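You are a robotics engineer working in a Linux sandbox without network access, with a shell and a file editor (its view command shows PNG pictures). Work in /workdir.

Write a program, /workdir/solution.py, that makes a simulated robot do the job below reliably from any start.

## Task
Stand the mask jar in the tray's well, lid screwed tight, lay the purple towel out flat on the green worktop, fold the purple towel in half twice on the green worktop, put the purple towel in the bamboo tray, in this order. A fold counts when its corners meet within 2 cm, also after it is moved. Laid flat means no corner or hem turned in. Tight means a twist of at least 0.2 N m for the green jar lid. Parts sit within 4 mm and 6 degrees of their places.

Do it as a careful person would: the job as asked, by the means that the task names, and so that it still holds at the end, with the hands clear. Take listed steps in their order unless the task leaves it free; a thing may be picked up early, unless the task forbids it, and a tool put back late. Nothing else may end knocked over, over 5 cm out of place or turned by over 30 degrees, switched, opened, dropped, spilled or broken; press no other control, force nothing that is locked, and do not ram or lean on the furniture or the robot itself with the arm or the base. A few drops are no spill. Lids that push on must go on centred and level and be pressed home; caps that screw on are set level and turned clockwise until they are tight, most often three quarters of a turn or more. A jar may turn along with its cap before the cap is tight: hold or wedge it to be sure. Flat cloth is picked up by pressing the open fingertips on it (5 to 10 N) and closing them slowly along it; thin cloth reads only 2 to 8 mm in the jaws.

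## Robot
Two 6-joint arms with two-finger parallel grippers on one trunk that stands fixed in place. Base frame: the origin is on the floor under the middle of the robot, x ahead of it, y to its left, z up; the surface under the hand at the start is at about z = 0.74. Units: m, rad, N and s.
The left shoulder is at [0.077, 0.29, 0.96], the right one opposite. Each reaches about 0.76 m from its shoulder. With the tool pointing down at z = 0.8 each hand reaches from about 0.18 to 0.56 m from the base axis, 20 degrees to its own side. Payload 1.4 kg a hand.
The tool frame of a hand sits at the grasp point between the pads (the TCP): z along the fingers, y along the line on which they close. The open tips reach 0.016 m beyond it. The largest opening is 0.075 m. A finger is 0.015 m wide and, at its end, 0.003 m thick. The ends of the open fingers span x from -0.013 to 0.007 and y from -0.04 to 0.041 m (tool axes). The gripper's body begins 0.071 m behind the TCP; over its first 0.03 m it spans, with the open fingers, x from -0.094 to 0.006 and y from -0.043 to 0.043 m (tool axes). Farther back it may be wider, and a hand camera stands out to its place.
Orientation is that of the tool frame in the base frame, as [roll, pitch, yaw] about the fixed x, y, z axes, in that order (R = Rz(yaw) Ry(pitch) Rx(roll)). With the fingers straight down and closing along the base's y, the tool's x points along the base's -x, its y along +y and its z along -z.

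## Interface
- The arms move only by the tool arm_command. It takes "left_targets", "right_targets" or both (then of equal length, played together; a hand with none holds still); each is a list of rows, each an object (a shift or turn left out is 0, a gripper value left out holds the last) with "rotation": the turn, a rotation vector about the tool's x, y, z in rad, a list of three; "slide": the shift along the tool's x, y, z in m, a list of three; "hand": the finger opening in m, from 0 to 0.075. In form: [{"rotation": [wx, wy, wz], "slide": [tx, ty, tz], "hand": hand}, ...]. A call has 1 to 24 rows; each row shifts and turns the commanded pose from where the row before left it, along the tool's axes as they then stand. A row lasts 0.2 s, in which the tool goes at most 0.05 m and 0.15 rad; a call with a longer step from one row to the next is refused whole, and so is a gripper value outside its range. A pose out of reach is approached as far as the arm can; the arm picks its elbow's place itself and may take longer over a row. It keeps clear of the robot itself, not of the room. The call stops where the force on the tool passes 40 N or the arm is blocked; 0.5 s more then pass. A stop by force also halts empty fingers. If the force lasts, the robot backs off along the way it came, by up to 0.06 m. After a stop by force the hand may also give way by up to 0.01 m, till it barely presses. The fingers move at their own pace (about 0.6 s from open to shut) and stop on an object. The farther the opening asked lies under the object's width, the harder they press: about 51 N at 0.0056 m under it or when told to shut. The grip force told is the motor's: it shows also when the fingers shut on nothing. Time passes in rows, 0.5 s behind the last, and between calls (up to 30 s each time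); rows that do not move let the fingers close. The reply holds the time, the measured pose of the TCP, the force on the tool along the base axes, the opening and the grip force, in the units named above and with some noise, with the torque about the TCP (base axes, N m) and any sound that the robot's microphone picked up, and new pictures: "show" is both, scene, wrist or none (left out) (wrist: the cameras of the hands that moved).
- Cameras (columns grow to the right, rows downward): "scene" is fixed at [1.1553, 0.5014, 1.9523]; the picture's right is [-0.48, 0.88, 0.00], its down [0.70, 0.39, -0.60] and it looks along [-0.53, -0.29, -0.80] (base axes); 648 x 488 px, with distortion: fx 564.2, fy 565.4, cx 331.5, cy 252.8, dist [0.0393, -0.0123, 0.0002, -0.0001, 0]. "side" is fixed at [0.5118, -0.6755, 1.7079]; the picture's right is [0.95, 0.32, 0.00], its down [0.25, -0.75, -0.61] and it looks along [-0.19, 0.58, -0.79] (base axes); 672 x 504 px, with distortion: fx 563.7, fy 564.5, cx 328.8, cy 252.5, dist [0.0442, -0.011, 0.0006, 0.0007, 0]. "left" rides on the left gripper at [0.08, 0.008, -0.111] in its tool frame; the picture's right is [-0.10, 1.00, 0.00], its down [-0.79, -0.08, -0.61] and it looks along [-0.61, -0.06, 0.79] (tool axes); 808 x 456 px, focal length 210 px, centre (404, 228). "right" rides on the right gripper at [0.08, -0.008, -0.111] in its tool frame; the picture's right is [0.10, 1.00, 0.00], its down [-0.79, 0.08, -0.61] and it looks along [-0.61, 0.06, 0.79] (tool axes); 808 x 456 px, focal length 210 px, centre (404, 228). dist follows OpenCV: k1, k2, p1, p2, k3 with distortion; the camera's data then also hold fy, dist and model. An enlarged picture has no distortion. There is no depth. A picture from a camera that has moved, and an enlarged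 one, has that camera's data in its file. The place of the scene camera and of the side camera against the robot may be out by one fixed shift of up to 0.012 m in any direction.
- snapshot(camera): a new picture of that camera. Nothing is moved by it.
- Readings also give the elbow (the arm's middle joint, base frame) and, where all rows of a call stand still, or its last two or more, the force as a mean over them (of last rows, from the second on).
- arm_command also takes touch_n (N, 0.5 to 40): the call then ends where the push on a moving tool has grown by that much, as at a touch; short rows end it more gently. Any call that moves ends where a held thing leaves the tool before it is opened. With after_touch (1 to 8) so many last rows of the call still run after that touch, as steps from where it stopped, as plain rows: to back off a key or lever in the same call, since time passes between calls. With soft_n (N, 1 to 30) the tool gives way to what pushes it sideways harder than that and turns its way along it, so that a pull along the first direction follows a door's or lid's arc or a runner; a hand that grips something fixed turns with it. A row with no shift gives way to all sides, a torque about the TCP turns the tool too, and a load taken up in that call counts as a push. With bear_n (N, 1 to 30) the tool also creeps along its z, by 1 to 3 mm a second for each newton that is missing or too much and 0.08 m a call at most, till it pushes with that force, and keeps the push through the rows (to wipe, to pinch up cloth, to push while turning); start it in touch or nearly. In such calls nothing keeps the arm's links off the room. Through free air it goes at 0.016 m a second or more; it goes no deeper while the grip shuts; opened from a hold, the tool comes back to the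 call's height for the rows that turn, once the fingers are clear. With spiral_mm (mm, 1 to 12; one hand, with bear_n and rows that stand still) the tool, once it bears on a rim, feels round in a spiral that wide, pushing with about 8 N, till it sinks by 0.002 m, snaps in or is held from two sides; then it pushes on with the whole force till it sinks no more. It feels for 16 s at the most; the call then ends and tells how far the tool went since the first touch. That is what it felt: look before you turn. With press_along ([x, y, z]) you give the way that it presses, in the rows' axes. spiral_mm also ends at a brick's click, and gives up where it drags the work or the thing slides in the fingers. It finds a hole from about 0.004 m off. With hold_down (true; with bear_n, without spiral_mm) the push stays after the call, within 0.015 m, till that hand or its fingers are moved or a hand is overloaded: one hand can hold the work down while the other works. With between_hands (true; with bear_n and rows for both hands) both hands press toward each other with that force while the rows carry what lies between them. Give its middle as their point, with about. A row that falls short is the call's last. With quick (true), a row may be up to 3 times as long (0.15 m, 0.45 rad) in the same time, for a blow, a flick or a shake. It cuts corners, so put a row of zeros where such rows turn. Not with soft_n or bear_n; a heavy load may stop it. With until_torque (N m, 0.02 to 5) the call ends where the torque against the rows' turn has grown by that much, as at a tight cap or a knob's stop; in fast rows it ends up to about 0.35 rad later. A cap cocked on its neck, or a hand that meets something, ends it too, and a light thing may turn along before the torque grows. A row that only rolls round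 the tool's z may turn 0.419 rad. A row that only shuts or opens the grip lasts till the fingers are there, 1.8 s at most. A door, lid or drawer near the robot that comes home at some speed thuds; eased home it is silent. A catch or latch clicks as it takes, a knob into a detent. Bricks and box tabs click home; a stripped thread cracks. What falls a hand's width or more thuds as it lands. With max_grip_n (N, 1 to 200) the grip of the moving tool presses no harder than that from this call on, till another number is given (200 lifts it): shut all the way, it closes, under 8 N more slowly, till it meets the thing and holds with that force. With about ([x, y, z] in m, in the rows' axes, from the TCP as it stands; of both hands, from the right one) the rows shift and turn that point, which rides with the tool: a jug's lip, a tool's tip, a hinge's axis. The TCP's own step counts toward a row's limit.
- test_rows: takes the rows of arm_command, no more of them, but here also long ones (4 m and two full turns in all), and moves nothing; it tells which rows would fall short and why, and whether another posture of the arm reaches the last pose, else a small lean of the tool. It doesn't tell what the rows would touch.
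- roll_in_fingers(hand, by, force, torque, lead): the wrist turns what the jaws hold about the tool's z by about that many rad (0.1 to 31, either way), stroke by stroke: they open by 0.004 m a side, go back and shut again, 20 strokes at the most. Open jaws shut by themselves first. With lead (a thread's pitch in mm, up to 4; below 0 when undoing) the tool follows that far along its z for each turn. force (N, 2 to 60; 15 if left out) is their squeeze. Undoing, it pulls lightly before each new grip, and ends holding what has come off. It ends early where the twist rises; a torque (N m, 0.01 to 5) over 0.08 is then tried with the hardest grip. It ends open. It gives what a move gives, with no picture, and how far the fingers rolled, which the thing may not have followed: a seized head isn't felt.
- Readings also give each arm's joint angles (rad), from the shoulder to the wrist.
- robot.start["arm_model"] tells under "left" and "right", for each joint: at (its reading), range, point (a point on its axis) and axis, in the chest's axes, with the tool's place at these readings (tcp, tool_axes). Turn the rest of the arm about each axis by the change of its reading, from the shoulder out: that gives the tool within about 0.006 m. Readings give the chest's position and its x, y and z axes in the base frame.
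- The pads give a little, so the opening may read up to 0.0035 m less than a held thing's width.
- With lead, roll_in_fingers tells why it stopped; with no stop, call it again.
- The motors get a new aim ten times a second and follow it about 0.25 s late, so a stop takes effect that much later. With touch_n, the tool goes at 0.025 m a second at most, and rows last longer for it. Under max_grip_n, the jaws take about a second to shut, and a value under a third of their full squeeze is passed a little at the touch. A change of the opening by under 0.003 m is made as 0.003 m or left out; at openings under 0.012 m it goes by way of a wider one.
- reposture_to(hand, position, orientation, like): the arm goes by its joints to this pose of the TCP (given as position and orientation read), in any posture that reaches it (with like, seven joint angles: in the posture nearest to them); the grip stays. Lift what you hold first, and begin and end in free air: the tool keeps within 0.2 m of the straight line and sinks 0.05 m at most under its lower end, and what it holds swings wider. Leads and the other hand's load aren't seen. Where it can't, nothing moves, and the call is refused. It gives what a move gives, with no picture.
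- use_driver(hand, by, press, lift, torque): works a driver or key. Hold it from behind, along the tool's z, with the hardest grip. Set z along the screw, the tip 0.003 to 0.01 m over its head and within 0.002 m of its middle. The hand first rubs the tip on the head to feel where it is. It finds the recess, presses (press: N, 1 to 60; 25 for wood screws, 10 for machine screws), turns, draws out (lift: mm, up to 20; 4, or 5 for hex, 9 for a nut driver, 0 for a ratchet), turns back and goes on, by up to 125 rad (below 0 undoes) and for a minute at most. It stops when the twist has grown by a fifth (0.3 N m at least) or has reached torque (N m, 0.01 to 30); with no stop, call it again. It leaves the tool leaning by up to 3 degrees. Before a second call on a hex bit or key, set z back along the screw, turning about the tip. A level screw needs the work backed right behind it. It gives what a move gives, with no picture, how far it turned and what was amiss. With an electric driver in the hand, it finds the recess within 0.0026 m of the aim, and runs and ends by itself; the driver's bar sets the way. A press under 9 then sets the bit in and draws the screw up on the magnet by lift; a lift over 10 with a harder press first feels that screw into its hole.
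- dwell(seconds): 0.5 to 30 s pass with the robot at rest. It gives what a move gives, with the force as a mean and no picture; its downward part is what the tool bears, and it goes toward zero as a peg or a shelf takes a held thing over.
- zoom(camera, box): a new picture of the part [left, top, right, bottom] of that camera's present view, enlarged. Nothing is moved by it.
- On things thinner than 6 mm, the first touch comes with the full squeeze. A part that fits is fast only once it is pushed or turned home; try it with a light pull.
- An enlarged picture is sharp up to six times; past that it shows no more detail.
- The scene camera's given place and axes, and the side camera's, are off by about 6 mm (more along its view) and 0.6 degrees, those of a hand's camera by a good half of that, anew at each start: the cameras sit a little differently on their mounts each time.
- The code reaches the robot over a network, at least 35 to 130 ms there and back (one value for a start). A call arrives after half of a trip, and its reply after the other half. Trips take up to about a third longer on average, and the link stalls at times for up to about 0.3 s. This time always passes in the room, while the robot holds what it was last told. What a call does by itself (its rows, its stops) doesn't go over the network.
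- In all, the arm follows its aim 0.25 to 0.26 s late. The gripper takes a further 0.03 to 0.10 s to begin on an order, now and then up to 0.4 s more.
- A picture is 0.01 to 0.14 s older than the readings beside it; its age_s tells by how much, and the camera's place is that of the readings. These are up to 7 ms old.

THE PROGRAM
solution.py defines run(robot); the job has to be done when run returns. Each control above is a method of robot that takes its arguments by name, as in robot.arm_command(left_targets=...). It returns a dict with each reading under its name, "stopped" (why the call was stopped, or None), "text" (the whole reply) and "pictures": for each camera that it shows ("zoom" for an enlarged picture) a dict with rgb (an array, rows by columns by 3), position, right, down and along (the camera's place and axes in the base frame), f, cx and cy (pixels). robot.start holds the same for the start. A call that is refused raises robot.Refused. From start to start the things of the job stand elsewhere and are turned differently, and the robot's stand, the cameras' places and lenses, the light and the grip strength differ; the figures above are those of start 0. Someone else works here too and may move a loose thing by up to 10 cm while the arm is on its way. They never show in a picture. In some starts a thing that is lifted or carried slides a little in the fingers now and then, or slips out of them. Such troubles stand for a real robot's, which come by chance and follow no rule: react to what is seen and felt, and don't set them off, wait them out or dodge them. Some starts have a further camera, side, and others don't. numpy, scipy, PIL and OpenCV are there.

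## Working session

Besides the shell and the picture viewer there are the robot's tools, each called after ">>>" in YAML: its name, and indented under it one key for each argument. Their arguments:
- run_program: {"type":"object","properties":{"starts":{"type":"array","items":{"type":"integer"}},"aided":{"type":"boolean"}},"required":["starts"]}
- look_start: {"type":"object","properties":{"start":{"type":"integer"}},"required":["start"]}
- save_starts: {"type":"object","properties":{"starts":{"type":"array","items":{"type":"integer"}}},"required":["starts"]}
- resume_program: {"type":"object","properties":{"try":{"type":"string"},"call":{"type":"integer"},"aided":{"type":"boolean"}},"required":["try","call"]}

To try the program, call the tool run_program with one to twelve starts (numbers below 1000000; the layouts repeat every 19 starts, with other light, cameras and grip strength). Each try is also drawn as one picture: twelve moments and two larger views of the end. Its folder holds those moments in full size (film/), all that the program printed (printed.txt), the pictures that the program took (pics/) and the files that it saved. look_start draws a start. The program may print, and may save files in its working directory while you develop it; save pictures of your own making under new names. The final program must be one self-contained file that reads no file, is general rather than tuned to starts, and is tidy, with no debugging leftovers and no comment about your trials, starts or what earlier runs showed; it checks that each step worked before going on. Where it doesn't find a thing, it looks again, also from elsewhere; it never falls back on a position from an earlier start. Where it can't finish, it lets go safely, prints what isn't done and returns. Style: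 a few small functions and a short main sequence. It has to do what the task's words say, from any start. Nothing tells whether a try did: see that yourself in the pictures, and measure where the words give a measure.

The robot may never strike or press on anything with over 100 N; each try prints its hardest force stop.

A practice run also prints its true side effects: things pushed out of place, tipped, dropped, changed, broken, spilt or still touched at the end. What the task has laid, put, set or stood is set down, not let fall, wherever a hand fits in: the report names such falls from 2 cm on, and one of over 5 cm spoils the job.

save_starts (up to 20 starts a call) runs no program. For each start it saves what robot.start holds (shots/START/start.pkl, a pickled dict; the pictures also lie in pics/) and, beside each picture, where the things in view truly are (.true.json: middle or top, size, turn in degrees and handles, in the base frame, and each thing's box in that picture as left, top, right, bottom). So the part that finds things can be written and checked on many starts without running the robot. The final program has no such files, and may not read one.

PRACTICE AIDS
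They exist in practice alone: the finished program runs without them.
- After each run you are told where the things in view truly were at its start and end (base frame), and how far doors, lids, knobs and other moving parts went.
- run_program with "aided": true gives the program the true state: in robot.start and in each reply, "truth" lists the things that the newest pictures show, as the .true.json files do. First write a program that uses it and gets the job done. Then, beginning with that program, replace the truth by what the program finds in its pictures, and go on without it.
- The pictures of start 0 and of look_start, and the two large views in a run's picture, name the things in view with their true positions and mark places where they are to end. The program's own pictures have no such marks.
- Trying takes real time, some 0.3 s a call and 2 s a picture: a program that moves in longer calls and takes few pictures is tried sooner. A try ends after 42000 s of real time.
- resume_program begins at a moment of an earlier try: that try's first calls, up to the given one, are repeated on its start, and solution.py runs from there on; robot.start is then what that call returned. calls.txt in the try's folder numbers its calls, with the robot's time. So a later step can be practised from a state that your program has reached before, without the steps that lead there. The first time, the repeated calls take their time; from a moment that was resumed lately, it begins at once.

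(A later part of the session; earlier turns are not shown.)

```bash
cd /workdir/dev; cat parts/d_jar.py; cat exp79.py; cat build.py; cat ed.py
```

```text
# ---------------------------------------------------------------- the jar

PAD = np.array([-0.002, 0.0, 0.01])          # the middle of the fingertips' pads, in the tool's axes
LID_SET = 0.042                              # height of the lid's lower edge as it lies on the neck
WELL_FLOOR = 0.005
MEETING = np.array([0.35, 0.24]), 0.17       # where, and how high, both hands hold the jar
SIDE_START = at([0.3, -0.05], 0.22), facing(1.15, 0.8)
SWINGS = np.array(sorted(np.arange(-1.65, 1.66, 0.15), key=abs))
PITCHES = np.arange(-0.72, 0.85, 0.12)
TIGHT = 0.4                                  # the twist at which the lid is left


class Hold:
    """How a thing sits in a hand: its foot in the tool's axes, and the hand's pitch with the thing upright.
    others are the places of the round things that it has to keep clear of."""

    def __init__(self, thing, pitch, others=()):
        self.thing, self.pitch, self.others = thing, pitch, others
        self.foot = PAD - thing.level * facing(0, pitch)[2]

    def tool(self, point, height, yaw):
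        """The tool's pose at which the thing stands upright with its foot at this height."""
        axes = facing(yaw, self.pitch)
        return at(point, height) - axes @ self.foot, axes

    def pose(self, tool, tilt=0.0):
        """The thing's pose, if it has swung between the pads by tilt."""
        swing = turn([0, tilt, 0])
        return tool[0] + tool[1] @ (PAD + swing @ (self.foot - PAD)), tool[1] @ swing @ facing(0, self.pitch).T

    def note(self, tool, pose):
        up = pose[1][:, 2] @ tool[1]
        self.foot, self.pitch = (pose[0] - tool[0]) @ tool[1] * [1, 0, 1], np.arctan2(-up[0], -up[2])


def holds_round(arm):
    return 0.048 < arm.gap < 0.058


def outward(arm, point):
    return heading(point - arm.points[0, :2])


def yaws(body, arm, hold, point, height, spare=0.0):
    """The yaws at which the hand can set its thing down at a point, or by spare beyond it; the most outward first."""
    point = point + spare * toward(outward(arm, point))
    for yaw in outward(arm, point) + SWINGS:
        if body.fits(arm, hold.tool(point, height + 0.04, yaw), hold.tool(point, height, yaw)):
            yield yaw


def can_set(*how):
    return next(yaws(*how), None) is not None


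def choose(choices, what):
    for choice in choices:
        return choice
    raise Failed(f"no way was found to {what}")


def can_take(body, arm, hold, point, yaw):
    """Whether the hand can come down on a thing at a point, or a little off it, and see it as it does."""
    poses = [hold.tool(point + spare * toward(outward(arm, point)), 0, yaw) for spare in (-0.008, 0.012)]
    in_sight = poses[0][0][0] + poses[0][1][0] @ (CAMERA - 0.03 * UP) > BAR
    return in_sight and all(body.fits(arm, shifted(backed_off(pose, 0.05), 0.04 * UP), pose) for pose in poses)


def holds(body, arm, thing, point, goal, others):
    """The holds and yaws that serve at the point and at the goal: first the upright ones with room for the fingers."""
    angles = outward(arm, point) + SWINGS
    across = 0.042 * toward(angles + np.pi / 2).T
    room = np.minimum(*clearance(body, np.array([point + across, point - across]), others))
    costs = 60 * np.maximum(0, 0.016 - room) + 0.05 * abs(SWINGS)
    pitches = [pitch for pitch in PITCHES if abs(pitch - 0.2) < 0.7 and can_set(body, arm, Hold(thing, pitch), *goal, 0.015)]
    for _, pitch, yaw in sorted((abs(pitch) + cost, pitch, yaw) for pitch in pitches for cost, yaw in zip(costs, angles)):
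        if can_take(body, arm, hold := Hold(thing, pitch, others), point, yaw):
            yield hold, yaw


def check_hold(body, arm, hold, view=None):
    """Looks how the thing sits in the fingers now."""
    if not holds_round(arm):
        raise Failed(f"{hold.thing.name} isn't in the hand")
    tool = arm.pose
    place, axes = hold.pose(tool)
    view = view or look(body, arm, place + 1.5 * hold.thing.points @ axes.T)
    tilts = np.r_[0:0.1:0.025, -0.025:-0.1:-0.025, 0.1:0.5:0.05, -0.1:-0.5:-0.05]
    pose, _ = match(view, hold.thing, [hold.pose(tool, tilt) for tilt in tilts], tool[1].T[::2], 0.008, ~view.clear, doubt=7)
    trace("hold", view, hold.thing, pose, _, hold.pitch, hold.foot)
    hold.note(tool, pose)
    trace("held", hold.pitch, hold.foot)
    return pose


def close_on(body, arm, hold, point, yaw):
    """Finds a thing from just above it, and shuts the fingers on it."""
    thing = hold.thing
    above = (thing.height - thing.level + 0.025) / np.cos(hold.pitch)
    body.travel({arm: backed_off(hold.tool(point, 0, yaw), above)}, height=0.12, hand=OPEN, rest=2)
    point = measure(look(body, arm, surroundings(point, thing.height)), thing, point)
    pose = hold.tool(point, 0, yaw)
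    body.settle(arm, backed_off(pose, above - 0.015), backed_off(pose, 0.006), pose)
    trace("at", arm, pose)
    hold.note(arm.pose, (at(point, 0), np.eye(3)))
    body.grip([arm], 0)
    if not holds_round(arm):
        raise Failed(f"the fingers missed {thing.name}")
    return point


def lift(body, arm, hold, point, yaw):
    trace("pick", hold.thing.name, hold.pitch, yaw)
    point = close_on(body, arm, hold, point, yaw)
    arm.load = hold, point
    if body.go(arm, hold.tool(point, 0.025, yaw), step=0.015) or not holds_round(arm):
        raise Failed(f"{hold.thing.name} slipped out of the fingers")


def pick(body, arm, thing, point, goal, others=()):
    hold, yaw = choose(holds(body, arm, thing, point, goal, others), f"take {thing.name}")
    lift(body, arm, hold, point, yaw)
    return hold


def carry(body, arm, hold, point, height, yaw):
    """Takes a held thing to hover at a point, no higher than what lies on the way demands."""
    way, goal = np.linspace(hold.pose(arm.pose)[0][:2], point, 30), hold.tool(point, height, yaw)
    over = 0.1 if clearance(body, way, tray=False).min() < 0.03 else 0.065 if clearance(body, way, hold.others).min() < 0.06 else 0.025
    body.travel({arm: goal}, height=goal[0][2] - TOP - height + over, step=0.025, rest=2)


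def align(body, arm, hold, target, point, yaw):
    """Brings a held thing just over a target, after a look past it at the target; gives where that is."""
    height = target.height + 0.02
    past = next(point + by * toward(yaw) for by in (0.05, 0.035, 0.02, 0)
                if by == 0 or body.fits(arm, hold.tool(point + by * toward(yaw), height, yaw)))
    carry(body, arm, hold, past, height, yaw)
    view = look(body, arm, np.r_[surroundings(point, target.height), surroundings(past, height + hold.thing.height)])
    point = measure(view, target, point, hidden=outline(view, hold.thing, check_hold(body, arm, hold, view)))
    body.go(arm, hold.tool(point, height, yaw), step=0.02)
    return point


def press(body, arm, hold, point, height, yaw, force):
    """Lowers a held thing onto its seat; gives how far above the seat it stays."""
    body.settle(arm, hold.tool(point, height - arm.give(point, force), yaw))
    return hold.pose(arm.pose)[0][2] - TOP - height


def seat(body, arm, hold, target, point, height, yaw):
    """Lowers a held thing into its seat in a target; where it stays on the rim, tries round about."""
    point = align(body, arm, hold, target, point, yaw) - 0.001 * toward(outward(arm, point))
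    for shift in (0, *(0.0025 * toward(yaw + sixth * np.pi / 3) for sixth in (3, 0, 2, 5, 1, 4))):
        body.settle(arm, *(hold.tool(point + shift, target.height + gap, yaw) for gap in (0.009, 0.005, 0.002)))
        above = press(body, arm, hold, point + shift, height, yaw, 3)
        trace("seat", target.name, above, hold.pose(arm.pose)[0][:2] - point)
        if above < (target.height - height) / 2:
            arm.load = None
            return hold.pose(arm.pose)[0][:2]
    raise Failed(f"{hold.thing.name} did not go home")


def let_go(body, arm):
    """Takes the push off a thing, opens the fingers and draws them off it."""
    body.go(arm, arm.pose)
    body.grip([arm], OPEN)
    arm.load = None
    body.go(arm, backed_off(arm.aimed, 0.045))


def set_down(body, arm, hold, point):
    yaw = choose(yaws(body, arm, hold, point, 0), f"set {hold.thing.name} down")
    carry(body, arm, hold, point, 0.02, yaw)
    check_hold(body, arm, hold)
    body.settle(arm, hold.tool(point, 0.006, yaw))
    press(body, arm, hold, point, 0, yaw, 3)
    let_go(body, arm)


def feel_down(body, arm, hold, point):
    """Lowers a thing whose place in the fingers is in doubt till it rests, and lets go."""
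    yaw = choose(yaws(body, arm, hold, point, 0), f"set {hold.thing.name} down")
    body.go(arm, raised(arm.aimed, 0.08))
    carry(body, arm, hold, point, 0.045, yaw)
    for height in np.arange(0.03, -0.06, -0.005):
        if body.go(arm, hold.tool(point, height, yaw)) or (arm.pose[0] - arm.aimed[0])[2] > 0.005:
            break
    let_go(body, arm)


def free_spot(body, cost, others=()):
    """The place on the worktop with room for the jar and the fingers that costs least."""
    places = Grid((0.28, -0.3), (0.6, 0.5), 0.01).points.reshape(-1, 2)
    room = np.minimum(clearance(body, places, others), body.worktop.room(places))
    return places[np.argmin(cost(places) + 20 * np.maximum(0, 0.06 - room))]


def outside_zone(body, places, margin=0.0):
    """How far places lie outside the zone in which the left hand can turn freely while it points down."""
    distance = norm(places - body.left.points[0, :2])
    beyond = np.maximum.reduce([distance - 0.41, 0.29 - places[..., 0], places[..., 1] - body.worktop.left + 0.045])
    return np.maximum(0, beyond + margin)


def twist(body, arm, centre, angle, **options):
    """Turns the hand clockwise about the upright through centre, by the angle or as far as it can."""
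    poses, (place, axes) = [], arm.aimed
    for swing in (turn(-part * UP) for part in np.sign(angle) * np.arange(0.12, abs(angle) + 0.01, 0.12)):
        pose = at(centre, 0) + swing @ (place - at(centre, 0)), swing @ axes
        if not body.fits(arm, shifted(pose, (arm.pose[0] - place) * UP)):
            break
        poses.append(pose)
    return 0.12 * len(poses), body.go(arm, *poses, **options)


def put_lid_on(body, lid, jar):
    """Sets the lid on the neck and turns it till the jar, pressed on the worktop, turns along."""
    arm = body.left
    hold = pick(body, arm, LID, lid, (jar, LID_SET), [jar])
    yaw = choose(sorted(yaws(body, arm, hold, jar, LID_SET, 0.01), reverse=True), "set the lid on")
    jar = seat(body, arm, hold, OPEN_JAR, jar, LID_SET, yaw)
    press(body, arm, hold, jar, LID_SET, yaw, 10)
    turned = twist(body, arm, jar, 3)[0]
    trace("turned", turned, arm)
    while turned < 5:
        jar = hold.pose(arm.pose)[0][:2]
        let_go(body, arm)
        hold = Hold(SHUT_JAR, 0.0)
        yaw = choose(sorted(yaws(body, arm, hold, jar, 0, 0.01), reverse=True), "turn the lid")
        jar = close_on(body, arm, hold, jar, yaw)
        press(body, arm, hold, jar, 0, yaw, 14)
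        turned += max(1, twist(body, arm, jar, 3)[0])
        trace("turned", turned, arm)
    let_go(body, arm)


def steady_jar(body, hold):
    """The right hand takes the jar's body from the side, while the left one holds it by the lid."""
    arm, foot = body.right, hold.pose(body.left.pose)[0]
    height, axes = foot[2] - TOP, facing(1.15, np.pi / 2)
    body.travel({arm: SIDE_START}, hand=OPEN, rest=0)
    body.settle(arm, *(backed_off((foot + RAISED_JAR.level * UP, axes), by) for by in (0.07, 0.045)))
    view = look(body, arm, surroundings(foot, height + 0.06, height))
    seen = match(view, RAISED_JAR, [(foot, np.eye(3))], axes.T[:2], 0.012, ~view.clear, doubt=2)[0][0]
    trace("measure", view, RAISED_JAR, (seen, np.eye(3)), seen - foot)
    body.settle(arm, *(backed_off((seen + RAISED_JAR.level * UP, axes), by) for by in (0.02, 0.006, 0)))
    body.grip([arm], 0)
    trace("side", arm, body.left)
    if not holds_round(arm):
        raise Failed("the right hand missed the jar")
    body.move({arm: [arm.pose] for arm in body.arms}, rest=2)


def draw_away(body):
    """The right hand lets go of the jar's body and leaves."""
    arm = body.right
    body.grip([arm], OPEN)
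    body.go(arm, backed_off(arm.aimed, 0.07), SIDE_START, station(arm, REST))


def twist_felt(body):
    return (body.reply["left_wrist_torque"][2] - body.reply["right_wrist_torque"][2]) / 2


def screw_home(body, hold):
    """One stroke of the left hand against the right one; gives whether the lid is tight."""
    arm, start = body.left, body.left.aimed
    trace("stroke", arm, body.right)
    if twist(body, arm, hold.pose(arm.aimed)[0], 2.2, step=0.02, until_torque=0.25)[1]:
        for _ in range(12):
            trace("tight", twist_felt(body), arm, body.right)
            if twist_felt(body) > TIGHT:
                return True
            body.send({arm: [{"rotation": [0, 0, 0.05]}, {}]})
            arm.aim = arm.aim[0], arm.aim[1] @ turn([0, 0, 0.05])
    body.grip([arm], OPEN)
    body.go(arm, start)
    body.settle(arm, hold.tool(*MEETING, heading(-start[1][:, 0])))
    body.grip([arm], 0)
    return False


def tighten(body, jar):
    """Lifts the jar by its lid and screws that tight against the other hand; gives how the jar is then held."""
    arm = body.left
    hold = pick(body, arm, SHUT_JAR, jar, MEETING)
    carry(body, arm, hold, *MEETING, 1.3)
    check_hold(body, arm, hold)
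    steady_jar(body, hold)
    tight = any(screw_home(body, hold) for _ in range(4))
    draw_away(body)
    check_hold(body, arm, hold)
    if not tight:
        raise Failed("the lid did not get tight")
    return hold


def shared_spot(body):
    return free_spot(body, lambda places: np.maximum(*(norm(places - arm.points[0, :2]) for arm in body.arms)))


def move(body, thing, point, goal, others=()):
    set_down(body, body.left, pick(body, body.left, thing, point, (goal, 0), others), goal)


def bring_near(body, thing, point, others=()):
    move(body, thing, point, free_spot(body, lambda places: 8 * outside_zone(body, places, 0.015) + norm(places - point), others), others)


def stand_in_well(body, jar, well):
    arm = body.right
    hold = pick(body, arm, SHUT_JAR, jar, (well, WELL_FLOOR))
    seat(body, arm, hold, WELL, well, WELL_FLOOR, choose(yaws(body, arm, hold, well, WELL_FLOOR, 0.008), "reach the well"))
    let_go(body, arm)


def glimpse_lid(body, views=None):
    """About where the closed jar's lid is, however the jar lies."""
    if (lid := spot(body, is_lid, 0.04, 0.08, views)) is None:
        raise Missing("the jar was not found")
    return lid


def closer_look(body, arm, lid):
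    """Looks closely at the closed jar; gives it as it stands or lies, and where."""
    body.travel({arm: (at(lid, 0.12), facing(outward(arm, lid)))}, rest=2)
    lid = glimpse_lid(body, [look(body, arm, [at(lid + 0.1 * corner, 0.04) for corner in CORNERS])])
    view = look(body, arm, [at(lid + 0.07 * corner, height) for corner in CORNERS for height in (0, 0.07)])
    tips = [(0, 0, 0), (np.pi, 0, 0)] + [(*(np.pi / 2 * toward(way)), 0) for way in np.radians(np.arange(0, 360, 12))]
    things = [Round("the fallen jar", 0.026, JAR_EDGES, tipped=tip, lift=lift) for tip in tips for lift in (0.002, 0.016, 0.03)]
    fits = [match(view, thing, [(at(lid, 0) - 0.02 * thing.axis * [1, 1, 0], np.eye(3))], np.eye(3)[:2], 0.022, ~view.clear) for thing in things]
    best = np.argmax([score - thing.level for thing, (_, score) in zip(things, fits)])
    trace("measure", view, things[best], *fits[best], things[best].axis / 1e3, things[best].level)
    return things[best], fits[best][0][0][:2]


def stand_up(body, arm, thing, point):
    """Tips a fallen jar back on its foot or, where the hand can't swing so far there, first brings it nearer."""
    goal = free_spot(body, lambda places: abs(norm(places - arm.points[0, :2]) - 0.31) + 0.2 * norm(places - point))
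    ends = np.array([pitch for pitch in PITCHES if can_set(body, arm, Hold(thing, pitch), goal, 0)] + [0])
    if abs(thing.axis[2]) < 0.5:
        swings = {heading(thing.axis) + quarter * np.pi / 2: np.pi / 2 * np.cos(quarter * np.pi / 2) for quarter in range(4)}
    else:
        swings = {outward(arm, point) + swing: np.pi / 2 * (thing.axis[2] < 0) for swing in SWINGS}
    tries = [(2 + abs(pitch), yaw, pitch, pitch) for yaw in swings for pitch in ends]
    tries += [(abs(end - pitch - swing), yaw, pitch, end) for yaw, swing in swings.items() for pitch in PITCHES for end in ends
              if abs(swing) > 1 and abs(end - pitch - swing) < 0.5]
    yaw, pitch, end = choose((how for _, *how in sorted(tries) if can_take(body, arm, Hold(thing, how[1]), point, how[0])), "take the fallen jar")
    trace("right", yaw, pitch, end, goal)
    lift(body, arm, Hold(thing, pitch), point, yaw)
    feel_down(body, arm, Hold(thing, end), goal)


def standing_jar(body):
    """Where the closed jar stands. If it has fallen, it is put right, and None is given."""
    jar = spot(body, is_lid, 0.047, 0.62)
    if jar is not None and not body.troubled and body.tray.outside(jar) > 0:
        return jar
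    lid = glimpse_lid(body) if jar is None else jar
    arm = body.left if lid[1] > 0 else body.right
    thing, point = closer_look(body, arm, lid)
    body.troubled = thing.axis[2] < 0.5 or thing.level > 0.03
    return stand_up(body, arm, thing, point) if body.troubled else point


def closing_step(body, jar):
    lid, body.tight = spot_lid(body), False
    if lid is None:
        raise Missing("the lid was not found")
    if outside_zone(body, jar):
        bring_near(body, OPEN_JAR, jar, [lid])
    elif outside_zone(body, lid, -0.07):
        bring_near(body, LID, lid, [jar])
    else:
        put_lid_on(body, lid, jar)


def placing_step(body, jar):
    shared = shared_spot(body)
    if not body.tight and outside_zone(body, jar, -0.02):
        bring_near(body, SHUT_JAR, jar)
    elif not body.tight:
        hold, body.tight = tighten(body, jar), True
        set_down(body, body.left, hold, shared if can_set(body, body.left, hold, shared, 0) else jar)
    elif norm(jar - body.right.points[0, :2]) > norm(shared - body.right.points[0, :2]) + 0.03 and jar[1] > 0:
        move(body, SHUT_JAR, jar, shared)
    else:
        stand_in_well(body, jar, body.tray.well)


def jar_step(body):
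    """Looks where the jar and its lid are and takes the next step; gives whether the closed jar stands in the well."""
    look_round(body)
    if (jar := spot_open_jar(body)) is not None:
        closing_step(body, jar)
    elif (jar := standing_jar(body)) is not None:
        trace("step", jar)
        if body.tight and norm(jar - body.tray.well) < 0.015:
            return True
        placing_step(body, jar)
    return False


def put_back(body):
    """After a mishap: sets down on a free spot what a hand still carries, and opens the hands."""
    if abs(body.right.pose[1][2, 2]) < 0.5:
        draw_away(body)
    for arm in body.arms:
        if arm.load and holds_round(arm):
            hold, point = arm.load
            feel_down(body, arm, hold, free_spot(body, lambda places: norm(places - point) + 0.5 * norm(places - arm.points[0, :2]), hold.others))
        elif arm.pose[0][2] < TOP + 0.1:
            let_go(body, arm)
Q=dict(mode='all')
def lay(b,tag):
    c=fresh(b)[TR['ord']];say(b.robot.n,'LAY',tag,np.round((c-TOP*UP)*1e3).astype(int).tolist());return c
def tray_at(b): return np.round(true_of(b,'bamboo tray')[:2]*1e3)
_t9=trace
def trace(tag,*a):
    b=TR['b']
    if tag in('creases','creases2'): pass
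    elif tag=='crease': say(b.robot.n,tag,np.array(a)*1e3)
    elif tag=='crease2': say(b.robot.n,tag,np.r_[a[0],a[1]]*1e3,a[2])
    elif tag=='FLAT': say(b.robot.n,'PARAMS',b.foldings,P2);d=fresh(b)[:,:2];TR['ord']=[np.argmax(d@k) for k in([1,1],[-1,1],[-1,-1],[1,-1])]
    elif (tag,*a[:1])==('pairs','FOLD1'): lay(b,'F1')
    elif tag=='stack' and a[0]=='END': lay(b,'IN')
    elif tag in('pairs','stack'): pass
    elif tag=='four':
        n=b.robot.n
        for k,v in enumerate(a[0][::-1]): keep(f'f2_{n-2+k}',v)
        T=lay(b,'F2');pickle.dump((a[1],T),open(f'f2_{n}.true','wb'));e=(a[2]-T[:,:2])*1e3
        say(n,'four',a[3],np.round(e-np.nanmedian(e,0)).tolist())
    else: _t9(tag,*a)
def endwall(b):
    tray=b.tray;shape=Shape(b,b.views,.015)
    point,gap=shape.points.mean(0)-0.02*tray.along+.02*tray.left,HOLLOW[0]/2+((shape.outline-tray.hollow)@tray.along).min()
    shove(b,point,point-(gap+0.025)*tray.along,[tray.angle]*2,layers=6);say('gap',gap*1e3)
def run(robot):
    import traceback
    t=time.time();b=begin(robot)
    try:
        if not b.tight: say('JAR DONE',persist(b,jar_step,put_back,16))
        for i in range(2):
            done=persist(b,towel_step,lay_down,40);say(b.robot.n,'TOWEL DONE',done,b.foldings,b.squarings)
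            if not done: break
            lay(b,'SQ');t0=tray_at(b)
            with suppress(Failed): endwall(b)
            rest(b);lay(b,'SQ2');say('tray',tray_at(b)-t0)
            zshot(b,f'e{b.robot.n}',(*(b.tray.middle-[.18,.1]),0),(*(b.tray.middle+[.18,.1]),.05))
            b.folds=0;b.foldings=0;b.tried=[(0,0)]
            if b.robot.n>450: break
    except Exception: say(traceback.format_exc())
    say('wall',time.time()-t,b.reply['t'])
import sys,glob,re
files=sorted(glob.glob('/workdir/dev/parts/*.py'))
src=''.join(open(f).read() for f in files)
open('/workdir/dev/lib.py','w').write(src)
if sys.argv[1:]==['final']:
    s=re.sub(r'^ +trace\(.*\)\n','',''.join(open(f).read() for f in files[:-1]),flags=re.M)
    assert 'trace' not in s and 'P2' not in s;compile(s,'s','exec')
    open('/workdir/solution.py','w').write(s)
elif len(sys.argv)>1:
    open('/workdir/solution.py','w').write(src+''.join(open('/workdir/dev/'+f).read() for f in sys.argv[1:]))
def sub(f,old,new):
    f='parts/'+f if '_' in f[:2] else f
    s=open(f).read();assert s.count(old)==1,(f,old,s.count(old));open(f,'w').write(s.replace(old,new))
def between(f,a,b,new):
    f='parts/'+f if '_' in f[:2] else f
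    s=open(f).read();i=s.index(a);j=s.index(b,i) if b else len(s);open(f,'w').write(s[:i]+new+s[j:])
```

```bash
cd /workdir/dev; cat parts/a_motion.py; cat bench.py; cat exp80.py
```

```text
"""Close the mask jar and stand it in the tray's well; spread the towel, fold it twice and lay it in the tray."""
from contextlib import suppress
from functools import cached_property
from itertools import combinations

import cv2
import numpy as np
from scipy import ndimage
from scipy.spatial.transform import Rotation

TOP = 0.74                      # height of the worktop
BAR = 0.15                      # how far forward the robot's own frame reaches
TIP = 0.016                     # how far the fingertips reach beyond the TCP
OPEN = 0.075
JOINTS = [0, 1, 3, 4, 5, 6]     # the readings that belong to real joints
STRAIGHTEST = 0.55              # the least elbow reading that is used
UP = np.array([0.0, 0.0, 1.0])
CORNERS = np.array([[-1, -1], [1, -1], [1, 1], [-1, 1]])        # near right, far right, far left, near left
CAMERA = np.array([0.08, 0.0, -0.111])      # in the tool's axes, like the corners of the gripper's body, camera and wrist
HAND = np.array([[x, side * y, z] for side in (-1, 1) for x, y, z in (
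    (-0.096, 0.05, -0.07), (-0.096, 0.05, -0.11), (0.1, 0.03, -0.098), (0.1, 0.03, -0.13), (-0.08, 0.03, -0.24))])


class Failed(Exception):
    """A step could not be done."""


class Missing(Failed):
    """A thing was not found."""


# ---------------------------------------------------------------- geometry

def turn(vector):
    return cv2.Rodrigues(np.asarray(vector, float))[0]


def turn_between(first, second):
    return Rotation.from_matrix(second @ first.T).as_rotvec()


def facing(yaw=0.0, pitch=0.0, roll=0.0):
    """Fingers down, the camera looking toward yaw; pitch swings the fingertips that way."""
    return turn([0, 0, yaw]) @ turn([0, -pitch, 0]) @ turn([roll, 0, 0]) @ np.diag([-1.0, 1.0, -1.0])


def at(point, height):
    """The place that lies by height over the worktop at a point of it."""
    return np.array([point[0], point[1], TOP + height])


def norm(vector):
    return np.linalg.norm(vector, axis=-1)


def unit(vector):
    return vector / np.maximum(norm(vector), 1e-9)[..., None]


def heading(vector):
    return np.arctan2(vector[1], vector[0])


def toward(angle):
    return np.array([np.cos(angle), np.sin(angle)])


def wrap(angle):
    return (angle + np.pi) % (2 * np.pi) - np.pi


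def shifted(pose, shift):
    return pose[0] + shift, pose[1]


def backed_off(pose, by):
    return shifted(pose, -by * pose[1][:, 2])


def raised(pose, height):
    return shifted(pose, max(0, TOP + height - pose[0][2]) * UP)


def in_front(pose):
    """The pose, moved out to where the hand can turn clear of the robot's frame."""
    return shifted(pose, [max(0, BAR + 0.12 - pose[0][0]), 0, 0])


def square_up(matrix):
    u, _, v = np.linalg.svd(matrix)
    return u @ v


# ---------------------------------------------------------------- arms

class Arm:
    """One arm's kinematics, with the errors of its readings: joint zeros, base place and tilt, camera mount."""

    def __init__(self, side, start):
        model = start["arm_model"][side]
        chest = np.array(start["chest position"])
        self.side, self.sign = side, 1 if side == "left" else -1
        self.zero = np.array(model["at"])[JOINTS]
        self.limits = np.array(model["range"])[JOINTS]
        self.points = np.array(model["point"])[JOINTS] + chest
        self.axes = unit(np.array(model["axis"])[JOINTS])
        self.tool = np.array(model["tcp"]) + chest, square_up(np.array(model["tool_axes"]).T)
        self.errors = np.zeros(17)
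        self.read(start)
        self.aim, self.lost, self.load = self.measured, False, None

    def read(self, reply):
        self.reply = reply
        self.joints = np.array(reply[self.side + "_joint angles"])[JOINTS]
        self.measured = (np.array(reply[self.side + "_position"]),
                         Rotation.from_euler("xyz", reply[self.side + "_orientation"]).as_matrix())
        self.gap = reply[self.side + "_finger_gap"]

    def chain(self, joints):
        axes, shift, points, ways = np.eye(3), np.zeros(3), [], []
        for point, axis, angle in zip(self.points, self.axes, joints - self.zero):
            points.append(axes @ point + shift)
            ways.append(axes @ axis)
            step = turn(axis * angle)
            shift, axes = shift + axes @ (point - step @ point), axes @ step
        return axes @ self.tool[0] + shift, axes @ self.tool[1], np.array(points), np.array(ways)

    def corrected(self, joints, place, axes, errors, mount=False):
        """Where a frame that rides on the hand truly is, given where it was read."""
        read, true = self.chain(joints), self.chain(joints + errors[:6])
        place, axes = read[1].T @ (place - read[0]), read[1].T @ axes
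        if mount:
            place, axes = place + errors[11:14], turn(errors[14:17]) @ axes
        tilt = turn([*errors[9:11], 0])
        place = true[0] + true[1] @ place - self.points[0]
        return self.points[0] + errors[6:9] + tilt @ place, tilt @ true[1] @ axes

    @property
    def pose(self):
        return self.corrected(self.joints, *self.measured, self.errors)

    def solve(self, place, axes):
        """The joint readings at which the tool truly has this pose, or None where it is out of reach."""
        tilt = turn([*self.errors[9:11], 0])
        place, axes = self.points[0] + tilt.T @ (place - self.points[0] - self.errors[6:9]), tilt.T @ axes
        wrist = place - 0.044 * axes[:, 0] - 0.186 * axes[:, 2] - self.points[0]
        swing = heading(wrist)
        x, y, z = (turn([0, 0, -swing]) @ axes).T
        joints = np.array([-self.sign * swing, 0.5, 1.5, 1.0 - np.arctan2(z[0], -z[2]),
                           np.pi / 2 - self.sign * np.arcsin(z[1]), self.sign * np.arctan2(-x[1], y[1])])
        for _ in range(30):
            now, now_axes, points, ways = self.chain(joints)
            miss = np.r_[place - now, turn_between(now_axes, axes)]
            if norm(miss) < 1e-5:
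                joints = joints - self.errors[:6]
                inside = (joints > self.limits[:, 0] + 0.04) & (joints < self.limits[:, 1] - 0.04)
                return joints if inside.all() and joints[2] > STRAIGHTEST else None
            slope = np.c_[np.cross(ways, now - points), ways].T
            step = np.linalg.solve(slope.T @ slope + 1e-6 * np.eye(6), slope.T @ miss)
            joints = joints + step * min(1.0, 0.4 / abs(step).max())
        return None

    def reaches(self, *poses):
        return all(self.solve(*pose) is not None for pose in poses)

    def lean(self, place, axes):
        """The axes with the fingertips swung outward or inward no more than it takes to reach the place."""
        out = unit((place - self.points[0]) * [1, 1, 0])
        for angle in np.r_[0:1.7:0.04, -0.04:-0.8:-0.04]:
            if self.reaches((place + 0.012 * angle * out, swung := turn(angle * np.cross(out, UP)) @ axes), (place, swung)):
                return swung
        raise Failed(f"the {self.side} hand can't reach {np.round(place, 2)}")

    def command(self, pose):
        """What the arm has to be told for the tool to take a true pose."""
        return self.chain(self.solve(pose[0], self.lean(*pose)))[:2]

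    @property
    def aimed(self):
        return self.corrected(self.joints, *self.aim, self.errors)

    def give(self, place, force):
        """How far below a surface the soft arm has to be aimed to press on it with this force."""
        return force * max(0.22, norm(place[:2] - self.points[1, :2])) ** 2 / 60


def blend(first, second, share):
    return first[0] + share * (second[0] - first[0]), turn(share * turn_between(first[1], second[1])) @ first[1]


def fill_in(paths, step, swing):
    """The arms' paths with poses put between, so that they keep pace and go by no more than step and swing at a time."""
    poses = {arm: [path[0]] for arm, path in paths.items()}
    for goals in zip(*paths.values()):
        legs = {arm: (poses[arm][-1], goal) for arm, goal in zip(paths, goals)}
        count = max(max(norm(goal[0] - last[0]) / step, norm(turn_between(last[1], goal[1])) / swing) for last, goal in legs.values())
        count = int(np.ceil(count - 0.01))
        for arm, leg in legs.items():
            poses[arm] += [blend(*leg, (i + 1) / count) for i in range(count)]
    return poses


def rows_through(poses):
    return [{"slide": ((goal[0] - place) @ axes).tolist(), "rotation": (turn_between(axes, goal[1]) @ axes).tolist()}
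            for (place, axes), goal in zip(poses, poses[1:])]


class Body:
    """The robot, moved in true poses, and what it knows of the job."""

    def __init__(self, robot):
        self.robot, self.reply = robot, robot.start
        self.left, self.right = self.arms = Arm("left", robot.start), Arm("right", robot.start)
        self.worktop, self.tray, self.views = None, None, []
        self.troubled = False       # whether the last step went wrong
        self.searching = False      # whether it missed a thing, so that the next look is taken from elsewhere too
        self.tight = False          # whether the lid has been screwed tight
        self.tried = []             # for each time the towel was laid out: how much of it lay open, and the edge taken
        self.folds = 0              # how many folds the towel has now
        self.foldings = 0           # how often its folding was begun
        self.squarings = 0          # how often it was pushed against the tray's wall
        self.closed = np.pi         # the way that the folded towel's closed long side looks

    def other(self, arm):
        return self.right if arm is self.left else self.left

    def take(self, reply):
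        self.reply = reply
        for arm in self.arms:
            arm.read(reply)
        return reply

    def send(self, rows, **options):
        """Plays rows for one or both arms; gives why they were cut short, or None."""
        for first in range(0, max(map(len, rows.values())), 24):
            targets = {arm.side + "_targets": part[first:first + 24] for arm, part in rows.items()}
            try:
                reply = self.take(self.robot.arm_command(**targets, **options))
                stopped = reply["stopped"] or "approached as far as" in reply["text"]
            except self.robot.Refused as refusal:
                stopped = str(refusal)
            if stopped:
                for arm in self.arms:
                    arm.aim, arm.lost = arm.measured, True
                return stopped
        return None

    def move(self, paths, step=0.035, hand=None, rest=1, **options):
        """Takes the arms through their poses together. hand: an opening, or those at the start and the end."""
        paths = fill_in({arm: [arm.aimed, *path] for arm, path in paths.items()}, step, step / 0.27)
        paths = fill_in({arm: [arm.aim, *map(arm.command, path[1:])] for arm, path in paths.items()}, 0.049, 0.147)
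        rows = {arm: rows_through(path) for arm, path in paths.items()}
        for arm, part in rows.items():
            arm.aim = paths[arm][-1]
            if hand is not None:
                for row, opening in zip(part, np.linspace(*np.broadcast_to(hand, 2), len(part) + 1)[1:]):
                    row["hand"] = float(opening)
        return self.send({arm: part + [{}] * rest for arm, part in rows.items()}, **options)

    def go(self, arm, *poses, **options):
        return self.move({arm: poses}, **options)

    def grip(self, arms, opening, force=200):
        return self.send({arm: [{"hand": opening}] for arm in arms}, max_grip_n=force)

    def settle(self, arm, *poses):
        """Goes through the poses, each time making up for how far the soft arm stayed off the one before."""
        for place, axes in poses:
            aimed, now = arm.aimed, arm.pose
            if self.go(arm, (place + aimed[0] - now[0], aimed[1] @ now[1].T @ axes), step=0.02, rest=2):
                raise Failed(f"the {arm.side} hand met something")

    def travel(self, goals, height=0.14, **options):
        """Takes the hands up to a height, across, and down to their goals."""
        for arm in goals:
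            if arm.lost:
                self.renew_aim(arm)
        ways = {arm: [raised(arm.aimed, 0.07), in_front(raised(arm.aimed, height)), in_front(raised(goal, height)),
                      raised(goal, 0.07), goal] for arm, goal in goals.items()}
        if self.move(ways, **options):
            raise Failed("a hand was stopped on its way")

    def renew_aim(self, arm):
        """After a stop the commanded pose isn't known exactly: this takes the hand into free air and sets it anew."""
        for aside in [0, 0, 0], [0, 0.06 * arm.sign, 0], [0.05, 0, 0]:
            if not self.go(arm, start := shifted(arm.aimed, aside), in_front(raised(start, 0.09))):
                break
        angles = Rotation.from_matrix(arm.aim[1]).as_euler("xyz")
        try:
            self.take(self.robot.reposture_to(hand=arm.side, position=arm.aim[0].tolist(), orientation=angles.tolist(),
                                              like=self.reply[arm.side + "_joint angles"]))
            arm.lost = False
        except self.robot.Refused:
            arm.aim = arm.measured

    def fits(self, arm, *poses):
        """Whether the arm reaches the poses with its hand clear of the furniture, the tray and the robot itself."""
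        corners = np.concatenate([place + HAND @ axes.T - TOP * UP for place, axes in poses])
        x, y, height = corners.T
        beyond = np.maximum(y - self.worktop.left, self.worktop.right - y)
        needed = np.select([x > self.worktop.far - 0.01, beyond > 0.12, beyond > 0, norm(corners[:, :2] - self.tray.well) < 0.065,
                            self.tray.outside(corners[:, :2]) < 0.02], [np.inf, 0.2, 0.09, 0.07, 0.038], 0.012)
        if (height < needed).any() or not arm.reaches(*poses):
            return False
        if x.min() > BAR + 0.03 and min(norm(pose[0] - self.other(arm).pose[0]) for pose in poses) > 0.25:
            return True
        try:
            rows = rows_through([arm.aim, *map(arm.command, [in_front(poses[0]), *poses])])
        except Failed:
            return False
        return "short" not in self.robot.test_rows(**{arm.side + "_targets": rows})["text"]
def order(b):
    TR['ord']=np.argsort(fresh(b)[:,2])
def rel(b,tag,pic=False):
    c=fresh(b)[TR['ord']];t=b.tray;d=(c[:,:2]-t.hollow)@np.c_[t.along,t.left]-HOLLOW/2*[-1,1];f=lambda v:'(%3.0f,%3.0f)'%tuple(v*1e3)
    h=(tips_place(b.right)-t.hollow)@np.c_[t.along,t.left]-HOLLOW/2*[-1,1]
    say('%4d %-9s'%(b.robot.n,tag),'bot',f(d[0]),'|',*[f(e-d[0]) for e in d[1:]],'t-3',f(d[3]-d[2]),'z',np.round((c[:,2]-TOP)*1e3).astype(int).tolist(),spread(c),'hand',f(h),'F',b.right.reply['right_wrist_force'],'gap %.1f'%(b.right.gap*1e3))
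    if pic: m=c.mean(0);zs(b,f'q{b.robot.n}',(m[0]-.03,m[1]-.16,0),(m[0]+.22,m[1]+.03,.09))
    return c
def zs(b,*a,**k):
    global say
    s=say;say=lambda *a:None
    try: zshot(b,*a,**k)
    finally: say=s
def run(robot):
    import traceback
    b=begin(robot);b.searching=False;b.views=[]
    try: exp(b)
    except Exception: say(traceback.format_exc())
def T(b,x,y): return b.tray.hollow+(x-HOLLOW[0]/2)*b.tray.along+(y+HOLLOW[1]/2)*b.tray.left
def stroke(b,start,shift,force,yaw=0.,opening=.01,n=3,layers=5,tag='s',lift=True):
    arm=b.right;axes=reaching(b,arm,[start,start+shift],yaw);say('   axes',np.round(axes[:,2],2).tolist())
    press_on(b,{arm:(start,axes)},opening,force,layers);rel(b,tag+' down');say('   h',(arm.pose[0][2]-TOP-TIP)*1e3)
    for k in range(n):
        b.go(arm,pressing(arm,start+np.array(shift)*(k+1)/n,axes,force,layers),step=.01,rest=2);rel(b,f'{tag} {k+1}/{n}')
    if lift: b.go(arm,raised(arm.pose,.08));rel(b,tag+' up')
def top(b): return fresh(b)[TR['ord']][3,:2]
def corner_pic(b,name):
    p=T(b,.02,-.02);b.travel({b.right:(at([max(p[0]+.07,.28),p[1]],.11),facing())},hand=OPEN,rest=2)
    v=look(b,b.right,[at(p+.06*c,.02) for c in CORNERS]);cv2.imwrite(name+'.png',v.rgb[::-1,::-1,::-1]);keep(name,v)
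    pickle.dump((b.tray.__dict__,fresh(b)[TR['ord']]),open(name+'.true','wb'))
def variant():
    L=open('/workdir/dev/queue.txt').read().strip().split('\n');open('/workdir/dev/queue.txt','w').write('\n'.join(L[1:]));say('VARIANT',L[0]);return eval('dict(%s)'%L[0])
def exp(body):
    V={**dict(off=.03,hs=(.06,.073,.077,.07,.035),rolls=(0,0,0,0,0),yaw=-.12,inset=.021,force=12,r0=.15,r1=0,pitch=0),**variant()}
    order(body);rel(body,'start')
    shape=see_towel(body,.015);tray,(corners,angle)=body.tray,shape.rectangle(PACKET);middle=corners.mean(0)
    body.closed += wrap(2 * (angle - body.closed)) / 2
    arm, tray, angle = body.right, body.tray, body.closed + np.pi / 2
    point = middle + (PACKET[0] / 2 - V['inset']) * toward(body.closed) - V['off'] * toward(angle)
    pinch(body, {arm: (point, facing(angle, 0, V['r0']))}, OPEN, V['force'], layers=2)
    goal = tray.hollow + (.012-V['off']) * tray.along
    way = zip((0.16, 0.12, 0.06, 0.02, -0.032),V['hs'],V['rolls'])
    for k,one in enumerate([(point, 0.025, facing(angle,0,V['r1'])), *((goal + by * tray.left, height, facing(tray.angle+V['yaw'],V['pitch']*(by>0),r)) for by, height,r in way)]):
        lead(body, {arm: [one]}, step=0.02, rest=1)
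        if k in(2,3,4,5): rel(body,f'way{k}',k in(2,3,4))
    body.grip([arm], OPEN)
    body.go(arm, *(shifted(arm.aimed, [*(-0.03 * tray.left), height]) for height in (0.012, 0.08)), step=0.015);rel(body,'IN')
    corner_pic(body,'k')
```

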